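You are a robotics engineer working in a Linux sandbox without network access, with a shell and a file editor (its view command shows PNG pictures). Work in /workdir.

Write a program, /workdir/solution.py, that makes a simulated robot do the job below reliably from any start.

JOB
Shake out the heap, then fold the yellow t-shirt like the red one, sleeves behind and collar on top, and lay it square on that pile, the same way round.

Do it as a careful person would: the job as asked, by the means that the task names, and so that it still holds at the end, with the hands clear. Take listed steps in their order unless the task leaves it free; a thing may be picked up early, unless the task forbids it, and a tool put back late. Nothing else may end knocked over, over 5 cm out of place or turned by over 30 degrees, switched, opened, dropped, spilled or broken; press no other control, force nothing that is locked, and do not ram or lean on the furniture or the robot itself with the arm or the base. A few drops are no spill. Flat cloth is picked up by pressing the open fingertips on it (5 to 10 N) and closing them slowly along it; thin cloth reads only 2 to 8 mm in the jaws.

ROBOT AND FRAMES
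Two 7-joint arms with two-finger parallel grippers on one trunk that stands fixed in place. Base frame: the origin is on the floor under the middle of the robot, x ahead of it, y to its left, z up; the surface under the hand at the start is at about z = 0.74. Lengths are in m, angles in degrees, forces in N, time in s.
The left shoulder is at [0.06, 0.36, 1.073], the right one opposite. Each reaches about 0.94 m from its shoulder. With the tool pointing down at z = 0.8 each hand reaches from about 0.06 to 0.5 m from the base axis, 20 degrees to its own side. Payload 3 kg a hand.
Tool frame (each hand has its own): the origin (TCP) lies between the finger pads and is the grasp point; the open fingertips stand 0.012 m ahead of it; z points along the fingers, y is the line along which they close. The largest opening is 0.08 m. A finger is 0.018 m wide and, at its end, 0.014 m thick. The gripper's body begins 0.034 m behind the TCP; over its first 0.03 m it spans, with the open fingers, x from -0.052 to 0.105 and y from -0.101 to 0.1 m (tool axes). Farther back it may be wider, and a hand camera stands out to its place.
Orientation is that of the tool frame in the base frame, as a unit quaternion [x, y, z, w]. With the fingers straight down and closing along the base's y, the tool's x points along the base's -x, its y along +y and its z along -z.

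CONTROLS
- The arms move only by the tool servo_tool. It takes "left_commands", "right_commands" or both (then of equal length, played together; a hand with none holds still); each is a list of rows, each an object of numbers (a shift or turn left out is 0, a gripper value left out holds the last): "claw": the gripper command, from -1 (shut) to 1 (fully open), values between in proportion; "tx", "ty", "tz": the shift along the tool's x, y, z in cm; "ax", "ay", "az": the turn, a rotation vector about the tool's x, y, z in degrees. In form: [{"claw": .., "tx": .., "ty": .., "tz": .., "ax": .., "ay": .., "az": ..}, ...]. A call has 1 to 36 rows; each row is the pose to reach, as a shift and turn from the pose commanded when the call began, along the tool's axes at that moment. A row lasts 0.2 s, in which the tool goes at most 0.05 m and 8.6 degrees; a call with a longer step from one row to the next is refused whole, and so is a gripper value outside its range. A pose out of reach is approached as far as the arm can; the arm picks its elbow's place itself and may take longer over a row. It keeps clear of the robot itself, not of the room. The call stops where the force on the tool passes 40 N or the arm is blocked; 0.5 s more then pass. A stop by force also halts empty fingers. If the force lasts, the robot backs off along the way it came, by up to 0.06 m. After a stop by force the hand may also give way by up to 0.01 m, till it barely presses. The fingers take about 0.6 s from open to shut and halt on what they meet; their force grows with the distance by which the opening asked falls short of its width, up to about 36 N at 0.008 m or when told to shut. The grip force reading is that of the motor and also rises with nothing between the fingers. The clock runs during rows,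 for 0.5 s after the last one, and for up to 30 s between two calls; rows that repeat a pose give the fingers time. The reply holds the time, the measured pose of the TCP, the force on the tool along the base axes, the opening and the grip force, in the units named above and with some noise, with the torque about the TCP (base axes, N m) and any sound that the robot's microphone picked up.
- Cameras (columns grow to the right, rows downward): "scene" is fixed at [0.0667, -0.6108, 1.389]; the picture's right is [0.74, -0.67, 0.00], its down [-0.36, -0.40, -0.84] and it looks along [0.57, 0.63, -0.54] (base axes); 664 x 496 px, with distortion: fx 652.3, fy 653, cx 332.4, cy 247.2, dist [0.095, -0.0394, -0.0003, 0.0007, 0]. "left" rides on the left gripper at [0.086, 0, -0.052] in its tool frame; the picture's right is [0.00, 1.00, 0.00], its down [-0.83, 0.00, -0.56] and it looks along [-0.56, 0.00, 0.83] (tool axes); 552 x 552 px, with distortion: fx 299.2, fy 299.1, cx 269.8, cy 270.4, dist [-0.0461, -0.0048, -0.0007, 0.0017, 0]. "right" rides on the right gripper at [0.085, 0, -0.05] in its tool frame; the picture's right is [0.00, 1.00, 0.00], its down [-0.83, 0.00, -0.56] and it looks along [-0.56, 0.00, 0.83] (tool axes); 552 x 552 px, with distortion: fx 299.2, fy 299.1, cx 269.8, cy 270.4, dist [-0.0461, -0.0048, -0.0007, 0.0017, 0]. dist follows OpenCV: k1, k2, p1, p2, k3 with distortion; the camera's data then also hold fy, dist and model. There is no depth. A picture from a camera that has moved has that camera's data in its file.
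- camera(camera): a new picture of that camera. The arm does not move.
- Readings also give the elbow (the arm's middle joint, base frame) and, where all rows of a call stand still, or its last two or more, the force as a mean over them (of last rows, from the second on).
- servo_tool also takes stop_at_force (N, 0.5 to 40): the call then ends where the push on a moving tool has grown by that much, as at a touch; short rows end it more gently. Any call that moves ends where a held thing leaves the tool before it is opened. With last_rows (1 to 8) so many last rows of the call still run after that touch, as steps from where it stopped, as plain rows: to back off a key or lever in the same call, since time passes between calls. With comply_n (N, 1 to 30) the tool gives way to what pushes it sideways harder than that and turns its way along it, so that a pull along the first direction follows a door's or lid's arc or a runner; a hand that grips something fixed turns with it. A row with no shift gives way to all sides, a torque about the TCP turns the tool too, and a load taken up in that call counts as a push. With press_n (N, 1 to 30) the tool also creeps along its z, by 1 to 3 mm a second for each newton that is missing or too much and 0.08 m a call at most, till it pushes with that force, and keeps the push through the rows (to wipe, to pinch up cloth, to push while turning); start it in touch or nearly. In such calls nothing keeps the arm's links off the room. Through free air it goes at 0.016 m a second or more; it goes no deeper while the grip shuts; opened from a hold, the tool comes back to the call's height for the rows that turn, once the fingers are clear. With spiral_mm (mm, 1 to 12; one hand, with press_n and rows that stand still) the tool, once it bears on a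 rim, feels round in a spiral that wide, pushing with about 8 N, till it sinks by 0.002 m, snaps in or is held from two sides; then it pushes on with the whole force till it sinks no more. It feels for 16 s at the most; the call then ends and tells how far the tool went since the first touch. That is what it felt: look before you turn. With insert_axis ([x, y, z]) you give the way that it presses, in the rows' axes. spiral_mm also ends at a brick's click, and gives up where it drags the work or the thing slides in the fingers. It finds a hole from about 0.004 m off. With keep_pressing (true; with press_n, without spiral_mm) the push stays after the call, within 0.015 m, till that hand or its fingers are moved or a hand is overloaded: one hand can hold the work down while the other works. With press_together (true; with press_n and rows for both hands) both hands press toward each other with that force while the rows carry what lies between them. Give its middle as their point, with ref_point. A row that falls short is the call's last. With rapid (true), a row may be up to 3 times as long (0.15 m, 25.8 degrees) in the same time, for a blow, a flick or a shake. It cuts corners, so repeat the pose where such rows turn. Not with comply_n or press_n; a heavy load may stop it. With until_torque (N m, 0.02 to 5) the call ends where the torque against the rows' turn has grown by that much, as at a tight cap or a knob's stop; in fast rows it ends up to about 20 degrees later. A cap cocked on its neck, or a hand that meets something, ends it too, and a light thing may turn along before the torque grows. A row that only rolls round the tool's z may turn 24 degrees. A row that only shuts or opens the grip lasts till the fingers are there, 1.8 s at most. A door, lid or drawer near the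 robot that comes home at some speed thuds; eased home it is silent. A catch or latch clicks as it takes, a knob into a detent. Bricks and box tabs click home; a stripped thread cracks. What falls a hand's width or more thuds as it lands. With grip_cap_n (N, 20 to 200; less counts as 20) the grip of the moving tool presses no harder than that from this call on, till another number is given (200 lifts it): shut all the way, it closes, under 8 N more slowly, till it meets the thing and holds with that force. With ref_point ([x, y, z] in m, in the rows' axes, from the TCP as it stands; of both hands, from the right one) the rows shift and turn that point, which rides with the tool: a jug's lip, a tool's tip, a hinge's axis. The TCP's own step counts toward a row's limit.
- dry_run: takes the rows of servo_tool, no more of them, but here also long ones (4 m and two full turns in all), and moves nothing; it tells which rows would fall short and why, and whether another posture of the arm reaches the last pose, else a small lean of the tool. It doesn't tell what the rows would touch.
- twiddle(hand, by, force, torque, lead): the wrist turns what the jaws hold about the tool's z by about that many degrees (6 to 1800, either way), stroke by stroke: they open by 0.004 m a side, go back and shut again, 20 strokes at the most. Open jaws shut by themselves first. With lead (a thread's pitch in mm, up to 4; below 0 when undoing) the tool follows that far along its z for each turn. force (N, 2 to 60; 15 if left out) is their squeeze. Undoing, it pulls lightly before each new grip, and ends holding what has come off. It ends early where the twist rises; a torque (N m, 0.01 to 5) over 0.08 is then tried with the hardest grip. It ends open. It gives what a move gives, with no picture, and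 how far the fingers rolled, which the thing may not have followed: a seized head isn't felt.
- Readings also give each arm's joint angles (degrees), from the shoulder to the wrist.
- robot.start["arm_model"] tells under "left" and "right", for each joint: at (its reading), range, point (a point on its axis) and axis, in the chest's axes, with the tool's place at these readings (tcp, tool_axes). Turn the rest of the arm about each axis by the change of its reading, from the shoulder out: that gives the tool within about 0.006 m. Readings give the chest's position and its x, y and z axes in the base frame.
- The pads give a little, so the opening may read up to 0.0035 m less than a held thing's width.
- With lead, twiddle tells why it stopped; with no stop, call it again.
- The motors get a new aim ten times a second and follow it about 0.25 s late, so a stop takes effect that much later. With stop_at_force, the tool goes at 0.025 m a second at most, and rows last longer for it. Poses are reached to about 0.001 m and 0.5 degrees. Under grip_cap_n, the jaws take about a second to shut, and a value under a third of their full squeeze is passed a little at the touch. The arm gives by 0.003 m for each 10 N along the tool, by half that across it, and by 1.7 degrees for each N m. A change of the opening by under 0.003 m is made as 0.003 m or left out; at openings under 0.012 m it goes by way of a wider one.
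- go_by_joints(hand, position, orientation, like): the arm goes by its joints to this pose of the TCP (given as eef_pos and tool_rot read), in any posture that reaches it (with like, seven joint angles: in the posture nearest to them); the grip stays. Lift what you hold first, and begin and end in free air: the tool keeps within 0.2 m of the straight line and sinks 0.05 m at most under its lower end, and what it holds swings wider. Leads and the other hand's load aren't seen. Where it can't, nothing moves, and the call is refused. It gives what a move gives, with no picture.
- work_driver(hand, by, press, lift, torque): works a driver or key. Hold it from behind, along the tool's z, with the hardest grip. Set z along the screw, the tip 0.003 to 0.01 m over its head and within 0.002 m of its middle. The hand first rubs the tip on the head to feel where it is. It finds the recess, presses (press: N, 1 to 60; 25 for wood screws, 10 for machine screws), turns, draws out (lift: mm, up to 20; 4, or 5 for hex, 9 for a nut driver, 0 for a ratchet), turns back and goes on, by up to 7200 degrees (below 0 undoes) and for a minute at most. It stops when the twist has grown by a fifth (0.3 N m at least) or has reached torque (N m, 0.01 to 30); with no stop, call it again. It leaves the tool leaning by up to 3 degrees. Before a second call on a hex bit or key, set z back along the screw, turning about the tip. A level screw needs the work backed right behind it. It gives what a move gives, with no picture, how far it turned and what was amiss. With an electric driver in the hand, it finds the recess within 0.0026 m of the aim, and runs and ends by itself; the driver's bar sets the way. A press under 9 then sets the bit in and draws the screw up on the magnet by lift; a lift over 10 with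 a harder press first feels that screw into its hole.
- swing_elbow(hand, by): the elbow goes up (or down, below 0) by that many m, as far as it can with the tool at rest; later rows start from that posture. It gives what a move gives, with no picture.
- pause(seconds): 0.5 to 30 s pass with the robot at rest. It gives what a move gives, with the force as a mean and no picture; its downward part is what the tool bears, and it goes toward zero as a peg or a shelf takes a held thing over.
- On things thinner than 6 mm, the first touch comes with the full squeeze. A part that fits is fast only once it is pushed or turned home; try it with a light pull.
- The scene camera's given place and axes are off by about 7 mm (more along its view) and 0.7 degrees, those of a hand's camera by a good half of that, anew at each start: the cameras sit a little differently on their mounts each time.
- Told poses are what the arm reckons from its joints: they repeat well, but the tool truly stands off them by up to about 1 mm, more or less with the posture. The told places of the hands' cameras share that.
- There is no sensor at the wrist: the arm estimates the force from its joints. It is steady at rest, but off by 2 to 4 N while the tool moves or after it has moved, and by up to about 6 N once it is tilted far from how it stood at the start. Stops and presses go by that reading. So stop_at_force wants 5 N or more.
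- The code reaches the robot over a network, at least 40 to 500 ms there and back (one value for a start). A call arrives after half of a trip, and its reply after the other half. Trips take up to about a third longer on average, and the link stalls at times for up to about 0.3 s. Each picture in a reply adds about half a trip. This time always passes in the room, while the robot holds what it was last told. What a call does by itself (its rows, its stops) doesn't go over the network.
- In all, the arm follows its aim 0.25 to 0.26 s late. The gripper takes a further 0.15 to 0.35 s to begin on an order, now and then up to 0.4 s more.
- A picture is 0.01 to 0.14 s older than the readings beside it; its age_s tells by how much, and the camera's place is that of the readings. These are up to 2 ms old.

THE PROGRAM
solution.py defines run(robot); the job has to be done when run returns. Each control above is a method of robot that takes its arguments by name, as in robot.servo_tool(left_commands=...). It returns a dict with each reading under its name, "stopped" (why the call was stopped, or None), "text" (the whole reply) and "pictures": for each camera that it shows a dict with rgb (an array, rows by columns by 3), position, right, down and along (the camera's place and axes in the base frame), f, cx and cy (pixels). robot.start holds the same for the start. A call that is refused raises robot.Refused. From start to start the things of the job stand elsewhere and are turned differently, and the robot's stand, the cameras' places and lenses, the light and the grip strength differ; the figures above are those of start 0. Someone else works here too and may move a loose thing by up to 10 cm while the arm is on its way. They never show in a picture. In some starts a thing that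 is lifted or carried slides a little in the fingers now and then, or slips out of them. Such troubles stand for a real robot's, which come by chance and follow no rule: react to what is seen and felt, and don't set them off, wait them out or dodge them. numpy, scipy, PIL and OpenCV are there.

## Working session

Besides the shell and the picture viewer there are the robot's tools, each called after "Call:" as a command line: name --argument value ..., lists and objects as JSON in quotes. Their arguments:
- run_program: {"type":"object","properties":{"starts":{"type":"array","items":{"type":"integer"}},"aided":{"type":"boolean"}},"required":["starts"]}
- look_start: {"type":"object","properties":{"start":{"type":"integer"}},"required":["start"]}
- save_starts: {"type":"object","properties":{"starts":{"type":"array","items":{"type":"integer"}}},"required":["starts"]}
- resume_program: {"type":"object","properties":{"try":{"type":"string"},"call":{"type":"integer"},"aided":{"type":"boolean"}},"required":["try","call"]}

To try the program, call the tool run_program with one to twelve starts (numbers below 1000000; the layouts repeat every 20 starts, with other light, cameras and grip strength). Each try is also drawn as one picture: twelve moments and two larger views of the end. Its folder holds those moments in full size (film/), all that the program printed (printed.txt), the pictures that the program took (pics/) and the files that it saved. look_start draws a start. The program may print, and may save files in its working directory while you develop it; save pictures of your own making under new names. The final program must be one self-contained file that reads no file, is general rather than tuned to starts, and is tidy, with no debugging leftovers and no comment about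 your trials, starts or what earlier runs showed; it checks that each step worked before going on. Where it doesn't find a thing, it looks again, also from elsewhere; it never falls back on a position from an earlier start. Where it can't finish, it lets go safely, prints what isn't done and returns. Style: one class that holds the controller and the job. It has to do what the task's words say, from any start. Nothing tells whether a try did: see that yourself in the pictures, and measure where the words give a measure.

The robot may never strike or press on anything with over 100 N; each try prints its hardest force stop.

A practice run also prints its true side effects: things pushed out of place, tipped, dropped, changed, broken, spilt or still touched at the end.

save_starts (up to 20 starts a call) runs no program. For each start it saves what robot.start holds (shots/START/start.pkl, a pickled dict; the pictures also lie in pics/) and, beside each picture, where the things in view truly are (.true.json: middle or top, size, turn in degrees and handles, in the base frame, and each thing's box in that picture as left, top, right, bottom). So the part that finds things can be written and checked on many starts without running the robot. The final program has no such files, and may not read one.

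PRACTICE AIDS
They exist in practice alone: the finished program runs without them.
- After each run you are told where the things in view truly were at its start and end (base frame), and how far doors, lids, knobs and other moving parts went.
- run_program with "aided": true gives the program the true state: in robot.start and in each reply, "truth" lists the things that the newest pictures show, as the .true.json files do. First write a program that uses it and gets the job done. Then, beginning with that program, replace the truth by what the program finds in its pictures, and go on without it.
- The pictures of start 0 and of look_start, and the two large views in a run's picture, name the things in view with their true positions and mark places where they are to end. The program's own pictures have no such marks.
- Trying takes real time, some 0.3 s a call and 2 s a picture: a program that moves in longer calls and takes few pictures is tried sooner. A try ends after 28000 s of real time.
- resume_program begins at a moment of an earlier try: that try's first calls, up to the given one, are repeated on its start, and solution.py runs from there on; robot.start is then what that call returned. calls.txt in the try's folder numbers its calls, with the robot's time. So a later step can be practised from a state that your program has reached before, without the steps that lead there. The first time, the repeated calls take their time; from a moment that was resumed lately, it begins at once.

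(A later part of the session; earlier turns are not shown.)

View /workdir/pics/m.png

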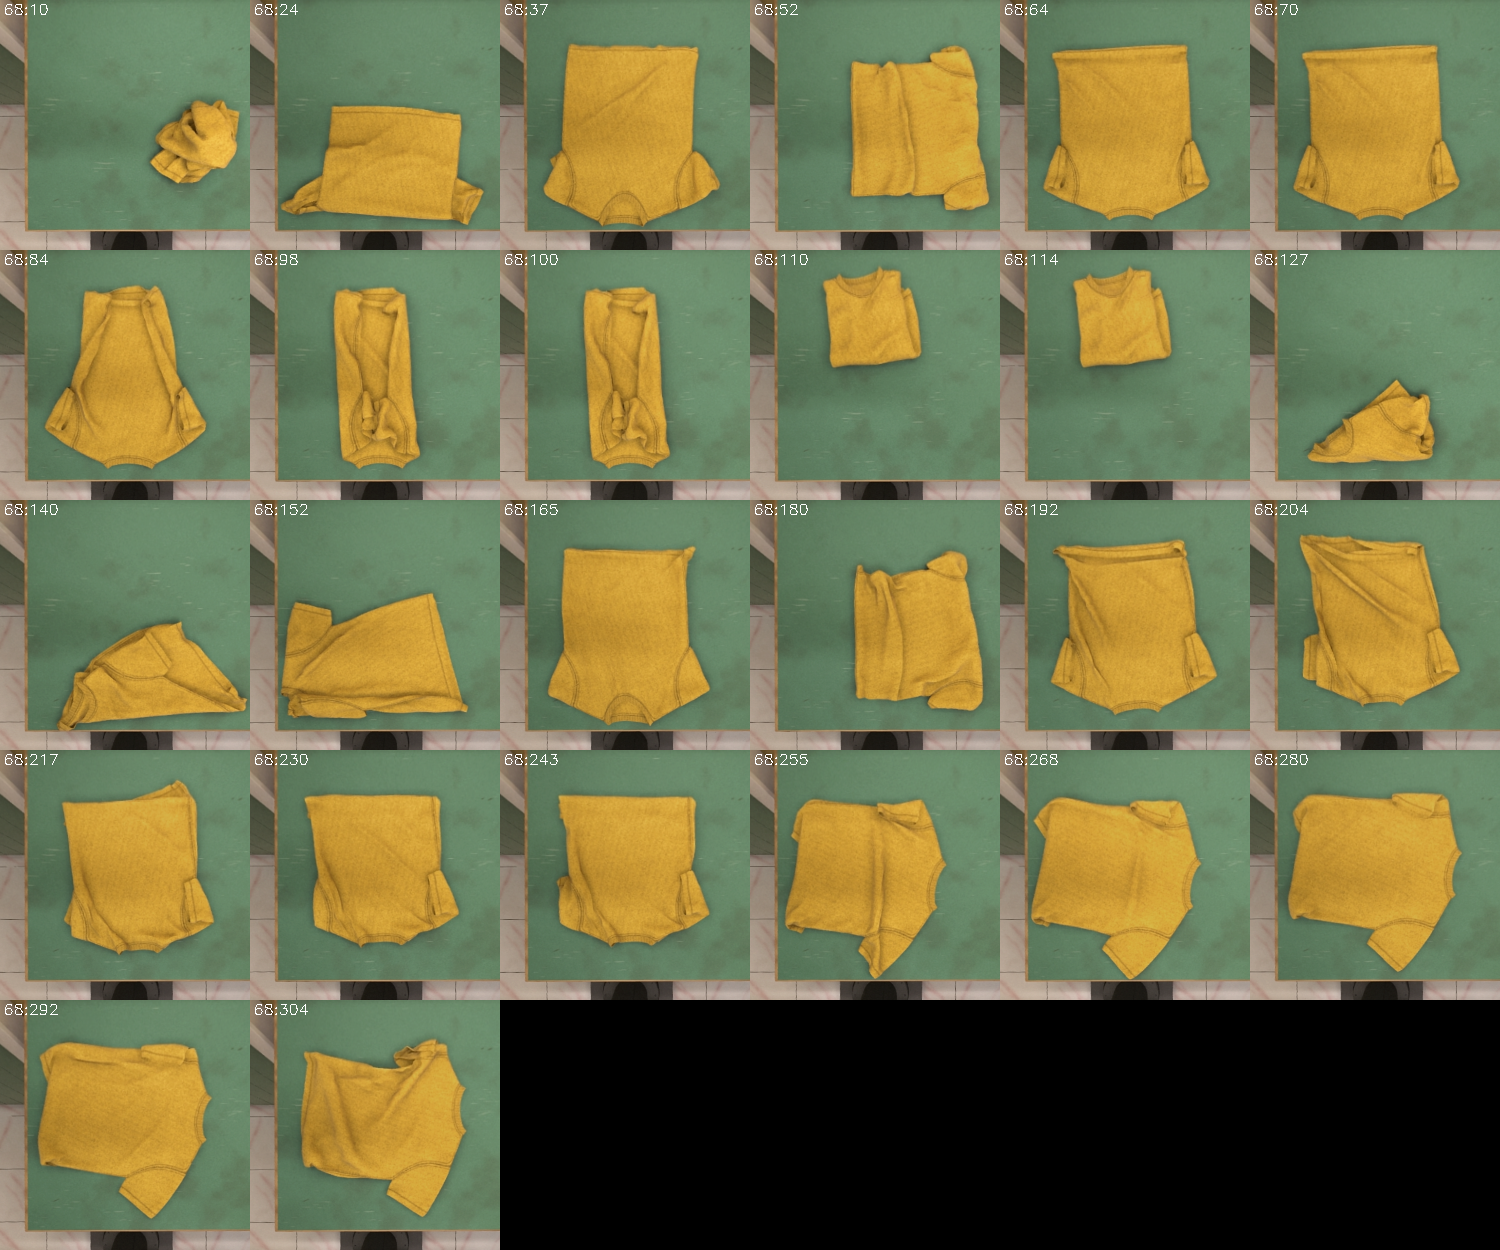

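```bash
cd /workdir && wc dev/core.py && sed -n 1,330p dev/core.py
```

```text
  849  5696 47781 dev/core.py
"""Shake out a heaped yellow t-shirt, fold it and lay it square on the pile of folded ones."""
import cv2
import numpy as np
from scipy.interpolate import CubicHermiteSpline
from scipy.ndimage import gaussian_filter1d
from scipy.spatial.transform import Rotation
from scipy.stats import trim_mean

HANDS = ("left", "right")
SIDE = {"left": 1.0, "right": -1.0}
OPEN, SHUT = 1.0, -1.0
TABLE_Z = 0.74
PILE_HEIGHT = 0.042
PACKET_HEIGHT = 0.022
CELL = 0.002                    # m per cell of the top-down map
MAP_X, MAP_Y = (0.12, 1.04), (-0.90, 0.50)
HAND_RIM = [(x, side * y, -0.05) for x, y in ((-0.052, 0.06), (-0.035, 0.102), (0.035, 0.102), (0.115, 0.025))
            for side in (1, -1)]
ELBOW_UP = [15, -7, 0, 143, 0, 44, -75]         # joint angles at the ready place
ELBOW_OUT = [-82, 44, 100, 139, -51, 62, -38]


def norm(v):
    return float(np.linalg.norm(v))


def unit(v):
    return np.asarray(v, float) / max(norm(v), 1e-9)


def across(v):
    """The plane vector v turned a quarter turn to the left."""
    return np.array([-v[1], v[0]])


def heading(v):
    return float(np.degrees(np.arctan2(v[1], v[0])))


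def direction(degrees):
    return np.array([np.cos(np.radians(degrees)), np.sin(np.radians(degrees))])


def wrap(degrees, about=0.0, period=360.0):
    return (degrees - about + period / 2) % period - period / 2 + about


class ShirtFolder:
    """Controller and job. A step that fails raises RuntimeError; heights count from the table."""

    def __init__(self, robot):
        self.robot = robot
        self.state = dict(robot.start)
        chest = np.array(robot.start["chest position"])
        self.shoulder = {h: chest + robot.start["arm_model"][h]["point"][0] for h in HANDS}
        self.yaw = {h: 0.0 for h in HANDS}
        self.lean = {h: np.zeros(2) for h in HANDS}
        self.grid = np.stack(np.meshgrid(np.arange(*MAP_X, CELL), np.arange(*MAP_Y, CELL), indexing="ij"), -1)
        self.near = self.far = self.left = self.middle = None
        self.camera_tilt = np.zeros(3)                      # how far the right camera sees amiss, per m of height
        self.doubted = None                                 # a mask that a closer look did not bear out
        self.pile = self.home = self.pile_size = None       # the pile's and its home's (centre, heading)
        self.stacked = False

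    # ------------------------------------------------------------------ motion

    @staticmethod
    def attitude(yaw, lean):
        """Fingers down, turned by yaw about the vertical, their tips then leant along a plane vector (degrees)."""
        return (Rotation.from_rotvec([lean[1], -lean[0], 0.0], degrees=True)
                * Rotation.from_euler("z", yaw, degrees=True) * Rotation.from_quat([0, 1, 0, 0]))

    @staticmethod
    def claw(opening):
        return opening / 0.04 - 1.0

    @staticmethod
    def over(point, height):
        return np.array([point[0], point[1], TABLE_Z + height])

    def place(self, hand):
        return np.array(self.state[hand + "_eef_pos"])

    def holds(self, hand):
        return 0.0012 < self.state[hand + "_finger_gap"] < 0.02

    def lean_to_reach(self, hand, point, lean=(0.0, 0.0), most=40):
        """The lean nearest to the wished one that keeps the wrist within the arm's range, or None."""
        out = unit(point[:2] - self.shoulder[hand][:2])
        for extra in sorted(range(-most, most + 1), key=abs):
            trial = np.asarray(lean) + extra * out
            cos, sin = direction(norm(trial))
            axis = np.r_[unit(trial) * sin, -cos]
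            arm = point - 0.207 * axis - self.shoulder[hand]
            if 0.235 < np.hypot(arm @ axis, norm(arm - (arm @ axis) * axis) - 0.088) < 0.705:
                return trial
        return None

    def into_wall(self, pose):
        """How far a hand at a pose would reach into the wall, or into the door that stands out beside the table."""
        if self.far is None:
            return 0.0
        rim = pose[:3] + self.attitude(pose[3], pose[4:]).apply(HAND_RIM)
        wall = self.far - np.interp(rim[:, 1] - self.left, [0.015, 0.04, 0.10], [0.008, 0.125, 0.16])
        return max(0.0, float((rim[:, 0] - wall).max()))

    @staticmethod
    def between(start, goal, step):
        """Evenly spaced poses after start up to goal; both hold x, y, z, yaw and lean for each hand."""
        turn = 160.0 * step if step < 0.05 else 22.0
        rows = max(max(norm(change[:3]) / step, norm(change[3:]) / turn) for change in goal - start)
        count = max(1, int(np.ceil(rows - 1e-6)))
        return [start + (goal - start) * i / count for i in range(1, count + 1)]

    def move(self, ways, step=0.11, settle=1, **options):
        """Lead the hands together through waypoints (dicts with any of at, yaw, lean and claw)."""
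        hands = list(ways)
        wish = last = np.array([np.r_[self.place(h), self.yaw[h], self.lean[h]] for h in hands])
        rows = []
        for k in range(max(map(len, ways.values()))):
            points = [way[min(k, len(way) - 1)] for way in ways.values()]
            goal = np.array([np.r_[point.get("at", old[:3]), point.get("yaw", old[3]), point.get("lean", old[4:])]
                             for point, old in zip(points, wish)])
            for poses in self.between(wish, goal, step):
                for hand, pose in zip(hands, poses):
                    lean = self.lean_to_reach(hand, pose[:3], pose[4:])
                    if lean is not None:
                        pose[4:] = lean
                    pose[0] -= self.into_wall(pose)
                rows += [(part, [point.get("claw") for point in points]) for part in self.between(last, poses, step)]
                last = poses
            wish = goal
        rows += rows[-1:] * settle
        if step >= 0.05:
            options["rapid"] = True
        return all(self.play(hands, rows[first:first + 36], options) for first in range(0, len(rows), 36))

    def go(self, ways, **options):
        if not self.move(ways, **options):
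            raise RuntimeError("a move was cut short")

    def play(self, hands, rows, options):
        """One servo call through poses given in the base frame; tells whether it ran to its end."""
        commands = {}
        for i, hand in enumerate(hands):
            back = Rotation.from_quat(self.state[hand + "_tool_rot"]).inv()
            commands[hand + "_commands"] = []
            for poses, claws in rows:
                shift = back.apply(poses[i, :3] - self.place(hand)) * 100.0
                turn = (back * self.attitude(poses[i, 3], poses[i, 4:])).as_rotvec(degrees=True)
                row = dict(zip(("tx", "ty", "tz", "ax", "ay", "az"), map(float, [*shift, *turn])))
                if claws[i] is not None:
                    row["claw"] = float(claws[i])
                commands[hand + "_commands"].append(row)
        reply = self.robot.servo_tool(**commands, **options)
        self.state.update(reply)
        for i, hand in enumerate(hands):
            self.read_attitude(hand, [poses[i] for poses, _ in rows])
        return not reply["stopped"] and "out of reach" not in reply["text"]

    def read_attitude(self, hand, path):
        """Yaw and lean from the measured orientation, the yaw counted on from the nearest pose of the path."""
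        measured = Rotation.from_quat(self.state[hand + "_tool_rot"])
        axis = measured.apply([0, 0, 1])
        self.lean[hand] = unit(axis[:2]) * np.degrees(np.arccos(np.clip(-axis[2], -1, 1)))
        yaw = heading((measured.inv() * self.attitude(0.0, self.lean[hand])).apply([1, 0, 0]))
        nearest = min(path[::-1], key=lambda pose: norm(pose[:3] - self.place(hand)) + abs(wrap(pose[3] - yaw)) / 500)
        self.yaw[hand] = wrap(yaw, nearest[3])

    @staticmethod
    def rest(hand):
        return dict(at=[0.38, SIDE[hand] * 0.42, 1.10], yaw=-SIDE[hand] * 45.0, lean=(0, 0), claw=OPEN)

    def back_off(self, hands):
        """Free arms that are stuck at the robot's body: each hand goes ahead, outward and up."""
        for hand in hands:
            way = np.array([1.0, 0.2 * SIDE[hand], 1.2])
            self.move({hand: [dict(at=self.place(hand) + distance * way) for distance in (0.02, 0.08)]}, step=0.03)

    def get_ready(self, **postures):
        """Bring the arms into known postures over the table; an elbow held out lets the hands work close together."""
        ready = {h: dict(at=[0.5, SIDE[h] * 0.24, 0.97], yaw=-SIDE[h] * 90.0, lean=(0, 0)) for h in postures}
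        self.go({h: [pose] for h, pose in ready.items()})
        for hand, joints in postures.items():
            if np.abs(np.subtract(self.state[hand + "_joint angles"], joints)).max() > 15:
                orientation = self.attitude(ready[hand]["yaw"], (0, 0)).as_quat().tolist()
                self.state.update(self.robot.go_by_joints(hand=hand, position=ready[hand]["at"],
                                                          orientation=orientation, like=joints))

    # -------------------------------------------------------------- perception

    def picture(self, camera):
        return self.robot.camera(camera=camera)["pictures"][camera]

    def look(self, point, height, facing=1):
        """A picture of the right hand's camera from over a point, facing ahead (1) or back (-1)."""
        rise = self.place("right")
        rise[2] = max(rise[2], TABLE_Z + 0.2)
        view = dict(at=self.over(point, height), yaw=90.0 - 90.0 * facing, lean=(-15 * facing, 0), claw=OPEN)
        ways = {"left": [self.rest("left")], "right": [dict(at=rise), view]}
        if not self.move(ways):
            self.back_off(HANDS)
            self.go(ways)
        picture = self.picture("right")
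        error = facing * self.camera_tilt * (picture["position"][2] - TABLE_Z)
        return {**picture, "position": picture["position"] - error}

    def overview(self, shift=(0.0, 0.0)):
        return self.look(np.array([min(self.near + 0.24, 0.57), self.middle - 0.04]) + shift, 0.49)

    def top_view(self, picture, height, grid=None):
        """The picture laid onto a level plane; black where it shows nothing."""
        grid = self.grid if grid is None else grid
        offset = np.concatenate([grid, np.full(grid.shape[:2] + (1,), TABLE_Z + height)], -1) - picture["position"]
        depth = np.maximum(offset @ picture["along"], 1e-3)
        x, y = offset @ picture["right"] / depth, offset @ picture["down"] / depth
        k1, k2, p1, p2, k3 = picture.get("dist", np.zeros(5))
        r2 = np.minimum(x * x + y * y, 3.0)
        radial = 1 + r2 * (k1 + r2 * (k2 + r2 * k3))
        column = picture["f"] * (x * radial + 2 * p1 * x * y + p2 * (r2 + 2 * x * x)) + picture["cx"]
        row = picture.get("fy", picture["f"]) * (y * radial + p1 * (r2 + 2 * y * y) + 2 * p2 * x * y) + picture["cy"]
        view = cv2.remap(picture["rgb"], column.astype(np.float32), row.astype(np.float32), cv2.INTER_LINEAR)
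        return view.astype(np.float32)

    def colours(self, picture, height):
        """Top-down masks of the green mat and of yellow and red cloth."""
        r, g, b = np.moveaxis(cv2.GaussianBlur(self.top_view(picture, height), (0, 0), 0.6) + 1.0, -1, 0)
        lit = r + g + b > 60
        return dict(green=lit & (g > 1.1 * r) & (g > 0.9 * b),
                    yellow=lit & (r > 0.97 * g) & ((g - b > 0.39 * r) | (g > 235) & (b < 0.75 * g)),
                    red=lit & (g < 0.55 * r) & (b > 0.6 * g) & (b < 0.7 * r))

    @staticmethod
    def largest(mask, opening=3):
        """The largest connected piece of a mask, without holes."""
        mask = cv2.morphologyEx(mask.astype(np.uint8), cv2.MORPH_OPEN, np.ones((opening, opening), np.uint8))
        outlines, _ = cv2.findContours(mask, cv2.RETR_EXTERNAL, cv2.CHAIN_APPROX_NONE)
        piece = np.zeros_like(mask)
        if outlines:
            cv2.drawContours(piece, [max(outlines, key=cv2.contourArea)], -1, 1, -1)
        return piece.astype(bool)

    def outline(self, mask):
        """Points along the rim of a mask, running with the mask on their left."""
        outlines, _ = cv2.findContours(mask.astype(np.uint8), cv2.RETR_EXTERNAL, cv2.CHAIN_APPROX_NONE)
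        cells = max(outlines, key=len)[:, 0]
        rim = self.grid[cells[:, 1], cells[:, 0]]
        return rim if cv2.contourArea(rim.astype(np.float32), True) > 0 else rim[::-1]

    def sides(self, mask, origin, axis, stations):
        """The right and left limits of a mask at these distances along an axis."""
        offset = self.grid[mask] - origin
        slices = [(offset @ across(axis))[np.abs(offset @ axis - station) < 0.003] for station in stations]
        return np.array([(part.min(), part.max()) if len(part) else (0.0, 0.0) for part in slices])

    def oblong(self, mask):
        """Centre, heading, length and the reach to both sides along it of a roughly rectangular mask that lies along x."""
        points = self.grid[mask]
        centre, _, angle = cv2.minAreaRect(points.astype(np.float32))
        centre, angle = np.array(centre), wrap(angle, 0.0, 90.0)
        for _ in range(3):
            axis = direction(angle)
            along = (points - centre) @ axis
            stations = np.linspace(along.min() + 0.04, along.max() - 0.04, 15)
            limits = self.sides(mask, centre, axis, stations)
            slope, offset = np.polyfit(stations, limits.mean(1), 1)
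            centre = centre + offset * across(axis) + (along.min() + along.max()) / 2 * axis
            angle += np.degrees(np.arctan(slope))
        return dict(centre=centre, heading=angle, length=float(np.ptp(along)), limits=limits * [-1, 1])

    def seam(self, picture, line, depths, height):
        """The contrast of a dark seam that runs beside a line, between two distances to its left."""
        along = np.gradient(line, axis=0)
        normal = across(along.T).T / (np.linalg.norm(along, axis=1, keepdims=True) + 1e-9)
        depth = np.arange(depths[0] - 0.004, depths[1] + 0.0045, 0.001)
        shade = np.log(self.top_view(picture, height, line[:, None] + normal[:, None] * depth[:, None])[..., 1] + 5)
        parts = np.array([part.mean(0) for part in np.array_split(shade, 7)])
        return float(np.median((np.minimum(parts[:, :-8], parts[:, 8:]) - parts[:, 4:-4]).max(1)))

    def table_edges(self, picture):
        """The near, left and far edge of the mat, or None."""
        mat = self.largest(self.colours(picture, 0.0)["green"], 5)
        if mat.sum() * CELL ** 2 < 0.12:
            return None
        x, y = self.grid[..., 0], self.grid[..., 1]
        columns = np.abs(y[0] - picture["position"][1] - 0.05) < 0.12
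        rows = np.abs(x[:, 0] - picture["position"][0] - 0.04) < 0.08
        return np.array([trim_mean(edge, 0.3) for edge in (np.where(mat, x, 9.0).min(0)[columns],
                                                           np.where(mat, y, -9.0).max(1)[rows],
                                                           np.where(mat, x, -9.0).max(0)[columns])])

    def survey(self):
        """Find the table's edges. Seen from opposite sides they also tell how the camera sits on its mount."""
        for x, y in ((0.45, -0.10), (0.40, -0.05), (0.48, -0.20)):
            back, ahead = (self.table_edges(self.look((x + 0.07 * facing, y), 0.49, facing)) for facing in (-1, 1))
            if back is not None and ahead is not None and norm((ahead - back)[:2]) < 0.05:
                break
        else:
            raise RuntimeError("the table is not in sight")
        error, height = (ahead - back)[:2] / 2, 0.56
        self.camera_tilt[:2] = error * height / (height ** 2 + (ahead[:2] - (x, y)) ** 2)
        self.near, self.left, self.far = ahead - error[[0, 1, 0]]
        self.middle = min(self.left - 0.235, 0.0)

    def cloth_mask(self, picture, height, colour="yellow"):
        """The largest piece of a colour that lies on the table, and not on the wall behind it."""
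        x, y = self.grid[..., 0], self.grid[..., 1]
        eye = picture["position"] - (0.0, 0.0, TABLE_Z)
        foot = eye[0] + (x - eye[0]) * eye[2] / (eye[2] - height)
        on_table = (x > self.near - 0.09) & (foot < self.far - 0.012) & (y < self.left + 0.03)
        return self.largest(self.colours(picture, height)[colour] & on_table, 4)

    def see_shirt(self, height=0.005):
        """A picture of the work place and the shirt's mask in it."""
        for shift in ((0.0, 0.0), (-0.05, 0.08), (0.0, -0.3)):
            picture = self.overview(shift)
            mask = self.cloth_mask(picture, height)
            if mask.sum() * CELL ** 2 > 0.012:
                return picture, mask
        raise RuntimeError("the yellow shirt is not in sight")

    def pile_top(self):
        """The colour and the height of what lies uppermost on the pile."""
        return ("yellow", PILE_HEIGHT + PACKET_HEIGHT) if self.stacked else ("red", PILE_HEIGHT)

    def see_pile(self):
        """Measure the pile from straight above; gives the picture and the mask of its top."""
        colour, height = self.pile_top()
        elsewhere = [(self.near + 0.17, self.middle - y) for y in (0.45, 0.1, 0.65)]
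        point = self.pile[0] if self.pile else elsewhere.pop(0)
```

```bash
cd /workdir && sed -n 330,620p dev/core.py
```

```text
        point = self.pile[0] if self.pile else elsewhere.pop(0)
        for _ in range(6):
            picture = self.look(point, 0.36)
            mask = self.cloth_mask(picture, height, colour)
            if mask.sum() * CELL ** 2 > 0.005:
                top = self.oblong(mask)
                if norm(top["centre"] - point) < 0.09 and 0.17 < top["length"] < 0.3:
                    self.pile = (top["centre"], top["heading"])
                    self.pile_size = self.pile_size or (top["length"], float(np.median(top["limits"].sum(1))))
                    return picture, mask
                point = top["centre"]
            elif elsewhere:
                point = elsewhere.pop(0)
        raise RuntimeError("the pile is not in sight")

    def has_moved(self, hand, mask, colour, height, point, radius):
        """Whether the hand's camera shows the place round a point otherwise than the mask has it.

        A mask that has come out the same again after such a doubt is trusted.
        """
        if self.doubted is not None and (mask & self.doubted).sum() > 0.85 * (mask | self.doubted).sum():
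            self.doubted = None
            return False
        masks = self.colours(self.picture(hand), height)
        seen = (np.linalg.norm(self.grid - point, axis=-1) < radius) & (masks[colour] | masks["green"])
        moved = seen.sum() > 100 and (masks[colour] == mask)[seen].mean() < 0.75
        self.doubted = mask if moved else None
        return moved

    def corners(self, mask):
        """Convex corners of the outline, each with its place, its way inward and its sharpness from 0 to 1."""
        rim = self.outline(mask)
        arms = [np.roll(rim, shift, 0) - rim for shift in (12, -12)]
        inward = sum(arm / (np.linalg.norm(arm, axis=1, keepdims=True) + 1e-9) for arm in arms) / 2
        convex = (across(arms[1].T).T * arms[0]).sum(1) > 0
        sharp = np.linalg.norm(inward, axis=1) * convex
        found = []
        for i in np.argsort(-sharp):
            if sharp[i] > 0.25 and all(norm(rim[i] - other["at"]) > 0.03 for other in found):
                found.append(dict(at=rim[i], inward=unit(inward[i]), sharp=float(sharp[i]), index=i))
        return found or [dict(at=rim[0], inward=unit(rim.mean(0) - rim[0]), sharp=0.0, index=0)]

    def find_hem(self, picture, mask, corners):
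        """The two corners between which a straight edge with the hem's stitching runs, or None."""
        rim = self.outline(mask)
        best, hem = 0.05, None
        for a in corners:
            for b in corners:
                edge = np.roll(rim, -a["index"], 0)[:(b["index"] - a["index"]) % len(rim) + 1]
                chord = b["at"] - a["at"]
                if 0.25 < norm(chord) < 0.36 and np.abs((edge - a["at"]) @ across(unit(chord))).max() < 0.03:
                    line = gaussian_filter1d(edge, 4, axis=0, mode="nearest")[10:-10]
                    score = self.seam(picture, line, (0.008, 0.023), 0.005) * min(a["sharp"], b["sharp"], 0.6) / 0.6
                    if score > best:
                        best, hem = score, [a, b]
        return hem

    def neck_points(self, mask, origin, axis):
        """The two ends of the collar, which stand out at the end of the mask that the axis points away from."""
        rim = self.outline(mask)
        along, aside = (rim - origin) @ axis, (rim - origin) @ across(axis)
        return [rim[np.argmin(np.where(np.abs(aside - 0.05 * side) < 0.035, along, np.inf))] for side in (1, -1)]

    def flat_shirt(self, mask):
        """Neck, axis and length of a shirt that lies flat in the work place with its collar near, or None."""
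        points = self.grid[mask]
        body = points[np.abs(points[:, 0] - points[:, 0].max() + 0.07) < 0.03].mean(0)
        neck = np.array([points[:, 0].min(), points[points[:, 0] < points[:, 0].min() + 0.06, 1].mean()])
        neck = np.mean(self.neck_points(mask, neck, unit(body - neck)), axis=0)
        axis = unit(body - neck)
        length = float(np.percentile((points - neck) @ axis, 99.5))
        body = self.sides(mask, neck, axis, np.linspace(0.22, length - 0.03, 6)) * [-1, 1]
        sleeves = self.sides(mask, neck, axis, np.linspace(0.09, 0.16, 4)) * [-1, 1]
        collar = self.sides(mask, neck, axis, [0.012]) * [-1, 1]
        flat = (0.405 < length < 0.46 and np.abs(body - 0.158).max() < 0.017 and collar.max() < 0.11
                and sleeves.min() > 0.145 and sleeves.max() < 0.27)
        placed = abs(heading(axis)) < 8 and abs(neck[1] - self.middle) < 0.05 and -0.012 < neck[0] - self.near < 0.045
        return dict(neck=neck, axis=axis, length=length) if flat and placed else None

    def neckline(self, picture, neck, axis, height, play=0.005):
        """The contrast of the deep front neckline below a collar, up to play aside; the axis points down the shirt."""
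        cos, sin = direction(np.linspace(-55, 55, 70))
        arc = neck + np.outer(0.06 * sin, across(axis)) - np.outer(0.065 * (1 - cos), axis)
        return max(self.seam(picture, arc + depth * axis + aside * across(axis), (-0.004, 0.004), height)
                   for depth in np.arange(0.056, 0.081, 0.004) for aside in np.linspace(-play, play, 7))

    # ---------------------------------------------------------------- gripping

    def pinch(self, grips, mask, opening, thickness=0.005):
        """Press the open fingertips on the cloth and shut them; tells whether all hands hold it.

        A grip has at, yaw, lean and draw, the way that the jaws' middle goes while they shut.
        """
        claw = self.claw(opening)
        centre = np.mean([grip["at"] for grip in grips.values()], axis=0)
        ways = {h: [self.rest(h)] for h in HANDS}
        for hand, grip in grips.items():
            apart = 0.03 * unit(grip["at"] - centre)
            ways[hand] = [dict(at=self.over(grip["at"] + apart, 0.18), yaw=grip["yaw"], lean=grip["lean"], claw=claw),
                          dict(at=self.over(grip["at"], thickness + 0.07)),
                          dict(at=self.over(grip["at"], thickness + 0.025))]
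        self.go(ways)
        hand = next(iter(grips))
        if self.has_moved(hand, mask, "yellow", thickness, grips[hand]["at"], 0.045):
            self.go({h: [dict(at=self.place(h) + [0, 0, 0.1])] for h in grips})
            return False
        self.move({h: [dict(at=self.over(grip["at"], thickness + 0.0125))] for h, grip in grips.items()}, step=0.01, settle=0)
        commands = {}
        for hand, grip in grips.items():
            draw = Rotation.from_quat(self.state[hand + "_tool_rot"]).inv().apply([*grip["draw"], 0.0]) * 100.0
            commands[hand + "_commands"] = [dict(claw=claw)] * 8 + [
                dict(claw=claw + (SHUT - claw) * min(1.0, (i + 1) / 5), az=0.3 * (-1) ** i,
                     tx=draw[0] * min(1.0, i / 5) + 0.03 * (-1) ** i, ty=draw[1] * min(1.0, i / 5)) for i in range(8)]
        self.state.update(self.robot.servo_tool(**commands, press_n=8))
        if all(self.holds(h) for h in grips):
            return True
        self.let_go(grips)
        return False

    @staticmethod
    def edge_grip(edge, inward, inset, opening, yaw, lean=(0.0, 0.0)):
        """A grip whose inner finger stays put while the outer one sweeps the cloth's edge up to it."""
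        return dict(at=edge + inward * (inset - opening / 2), yaw=yaw, lean=lean, draw=inward * (opening / 2 - 0.002))

    def let_go(self, hands, wipe=(0.0, 0.0), opening=0.034):
        """Open the fingers, stroke the cloth's edge down along the plane vector wipe, and rise."""
        path = ((0, 0.001), (0, 0.002), (0, 0.003), (0.5, 0.003), (1, 0.008), (1, 0.05), (1, 0.12))
        if not self.move({h: [dict(at=self.place(h) + np.r_[share * np.asarray(wipe), rise], claw=self.claw(opening))
                              for share, rise in path] for h in hands}, step=0.048, settle=0):
            self.back_off(hands)

    def put_down(self):
        """Lower whatever the fingers are shut on to the table, clear of its edges, and let it go."""
        hands = [h for h in HANDS if self.state[h + "_finger_gap"] < 0.02]
        if hands:
            ways = {}
            for hand in hands:
                x, y, z = self.place(hand)
                spot = (np.clip(x, self.near + 0.2, self.near + 0.4), np.clip(y, self.middle - 0.2, self.middle + 0.17))
                ways[hand] = [dict(at=[*spot, max(z, TABLE_Z + 0.15)]), dict(at=self.over(spot, 0.08), lean=(0, 0))]
            self.move(ways, step=0.048)
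            self.let_go(hands)

    # --------------------------------------------------------------- spreading

    def carry(self, hands, stations, span, **options):
        """Move the hands as the ends of a level line through stations: its middle, height and heading."""
        return self.move({h: [dict(at=self.over((x, y) + SIDE[h] * span / 2 * direction(line), height),
                                   yaw=line - 90.0 - SIDE[h] * 90.0, lean=(0, 0))
                              for x, y, height, line in stations] for h in hands}, **options)

    def pull_taut(self, station, widest):
        """Part the hands till the cloth between them pulls; gives the span at which it just hangs straight."""
        free = self.carry(HANDS, [station], widest, step=0.01, settle=0, stop_at_force=6)
        return norm(self.place("left") - self.place("right")) - (0.0 if free else 0.012)

    def spread(self, points, mask, lay):
        """Take the cloth at a point for each hand, pull it taut, shake it and lay it down dragging.

        Held by the hem it is laid "outward" or, after a quarter turn, "sideways"; held anywhere else, "inward".
        Gives where the held corners came to lie, or None.
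        """
        hands = list(points)
        chord = points["left"] - points["right"] if len(hands) == 2 else np.array([0.0, 0.3])
        line, span = wrap(heading(chord), 90.0), norm(chord)
        grips = {h: dict(at=points[h], yaw=line - 90.0 - SIDE[h] * 90.0, lean=(0, 0), draw=(0, 0)) for h in hands}
        self.get_ready(left=ELBOW_UP, right=ELBOW_UP if lay == "inward" and span > 0.24 else ELBOW_OUT)
        if not self.pinch(grips, mask, 0.04):
            return None
        x, y = self.near + 0.2, self.middle
        start = np.mean([points[h] - SIDE[h] * chord / 2 for h in hands], axis=0)
        ok = self.carry(hands, np.linspace([*start, 0.12, line], [x, y, 0.43, 90.0], 4), span - 0.005, step=0.08, settle=0)
        if ok and len(hands) == 2:
            span = self.pull_taut((x, y, 0.43, 90.0), 0.5 if lay == "inward" else 0.305)
        ok = ok and self.carry(hands, [(x, y, z, 90.0) for z in (0.51, 0.40, 0.51, 0.40, 0.45)], span, step=0.14, settle=0)
        if lay == "inward":
            wipe, y = (0.0, 0.0), min(y, self.left - 0.03 - span / 2)
            stations = [(self.near + ahead, y, z, 90.0) for ahead, z in ((0.40, 0.43), (0.39, 0.37), (0.12, 0.07), (0.06, 0.03))]
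        elif lay == "outward":
            wipe, first = (0.03, 0.0), max(self.near - 0.06, 0.23)
            stations = [(first, y, 0.41, 90.0), (first, y, 0.33, 90.0),
                        (self.near + 0.315, y, 0.07, 90.0), (self.near + 0.415, y, 0.024, 90.0)]
        else:
            wipe, x = (0.0, 0.03), min(self.near + 0.24, 0.56)
            stations = [*np.linspace([x, y, 0.45, 90.0], [x, -0.21, 0.42, 180.0], 4),
                        (x, -0.08, 0.08, 180.0), (x, 0.0, 0.024, 180.0)]
        if not (ok and self.carry(hands, stations, span, step=0.07)):
            self.put_down()
            return None
        released = [self.place(h)[:2] + wipe for h in hands]
        self.let_go(hands, wipe, 0.04)
        return released

    def can_take(self, hand, point):
        inside = self.near + 0.012 < point[0] < self.far - 0.1
        clear = point[1] > self.middle - (0.24 if point[0] > self.near + 0.25 else 0.36)
        return inside and clear and self.lean_to_reach(hand, self.over(point, 0.014), most=18) is not None

    def arms_pass(self, points):
        """Whether each hand keeps to its own side of the other arm."""
        for hand, other in (HANDS, HANDS[::-1]):
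            arm, offset = points[other] - self.shoulder[other][:2], points[hand] - self.shoulder[other][:2]
            if offset @ arm < arm @ arm and SIDE[hand] * offset @ across(unit(arm)) < 0.07:
                return False
        chord = points["left"] - points["right"]
        return norm(chord) > (0.16 if chord[1] > 0.11 else 0.25)

    def share_out(self, pair, inset, line=90.0):
        """Give each hand one of two corners, so that from right to left they lie about along line; None if out of reach."""
        spots = sorted((corner["at"] + inset * corner["inward"] for corner in pair), key=lambda at: -at @ direction(line))
        for hands in (HANDS, HANDS[::-1]):
            points = {h: spots[hands.index(h)] for h in HANDS}
            if self.arms_pass(points) and all(self.can_take(h, at) for h, at in points.items()):
                return points
        return None

    def guess_grips(self, corners, inset, released):
        """Corners that are likely to open the cloth: far apart, and one of them far from where it was held last."""
        def promise(pair):
            hung = max(abs(corner["at"][0] - released[0][0]) for corner in pair) if released else 0.0
            return norm(pair[0]["at"] - pair[1]["at"]) + 0.05 * sum(corner["sharp"] for corner in pair) + 2.0 * hung

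        pairs = sorted(((a, b) for i, a in enumerate(corners) for b in corners[:i]), key=promise, reverse=True)
        return next(filter(None, (self.share_out(pair, inset) for pair in pairs[:4])), None)

    def single_grip(self, mask, corners, inset):
        """The most outlying corner that a hand can take, or else the cloth's nearest part."""
        points = self.grid[mask]
        centre = points.mean(0)
        spots = [corner["at"] + inset * corner["inward"] for corner in corners]
        spots.sort(key=lambda at: -norm(at - centre))
        spots.append(points[np.argmin(np.linalg.norm(points - (self.near + 0.2, self.middle), axis=1))])
        for at in spots:
            hand = "left" if at[1] > self.middle else "right"
            if self.can_take(hand, at):
                return {hand: at}
        raise RuntimeError("the yellow shirt is out of reach")

    def lay_flat(self):
        """Spread the shirt till it lies flat on its front, the collar toward the robot."""
        released, last, misses, turned = None, "inward", 0, False
        for _ in range(16):
            picture, mask = self.see_shirt()
            shirt = self.flat_shirt(mask)
            if shirt:
                neck = shirt["neck"] + 0.05 * shirt["axis"]
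                if self.neckline(self.look(neck, 0.26), shirt["neck"], shirt["axis"], 0.005) < 0.033:
                    return {**shirt, "turned": turned}
                released = [shirt["neck"] + shirt["length"] * shirt["axis"] + side * across(shirt["axis"])
                            for side in (0.16, -0.16)]
            corners = self.corners(mask)
            hem = self.find_hem(picture, mask, corners)
            if not hem and (shirt or last != "inward"):
                hem = [max(corners, key=lambda corner: 0.03 * corner["sharp"] - norm(corner["at"] - at)) for at in released]
                if max(norm(corner["at"] - at) for corner, at in zip(hem, released)) > 0.07:
                    hem = None
            inset = 0.022 + 0.008 * min(misses, 2)
            points = hem and self.share_out(hem, inset, 0.0 if last == "sideways" else 90.0)
            lay = "inward" if not points else "sideways" if shirt else "outward"
            points = points or self.guess_grips(corners, inset, released)
            if not points or misses > 2:
                points, lay = self.single_grip(mask, corners, inset), "inward"
            try:
                result = self.spread(points, mask, lay)
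            except RuntimeError:
                result = None
            if result:
                released, last, misses = result, lay, 0
                turned = lay == "sideways" or turned and lay == "outward"
            else:
                misses += 1
        raise RuntimeError("the shirt does not come to lie flat")

    # ----------------------------------------------------------------- folding

    def flap(self, folds, mask, inset, rise, end, lean=0.0, thickness=0.005):
        """Carry edges of the cloth in an arc to their targets. folds: hand -> (edge, target, yaw)."""
        opening = inset + 0.005
        ways, grips = {}, {}
        for hand, (edge, target, yaw) in folds.items():
            way, radius = unit(target - edge), norm(target - edge) / 2 - inset
            grips[hand] = self.edge_grip(edge, way, inset, opening, yaw, (0.0, -SIDE[hand] * lean))
            ways[hand] = [dict(at=self.over((edge + target) / 2 - way * radius * direction(angle)[0],
                                            0.016 + end * angle / 180 + rise * radius * direction(angle)[1]),
                               lean=grips[hand]["lean"]) for angle in range(30, 181, 30)]
        if self.pinch(grips, mask, opening, thickness):
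            self.go(ways, step=0.045 if len(folds) == 2 else 0.03)
            if not all(self.holds(h) for h in folds):
                raise RuntimeError("the cloth slipped out of the fingers")
            self.let_go(folds, 0.04 * way, 0.03)
```

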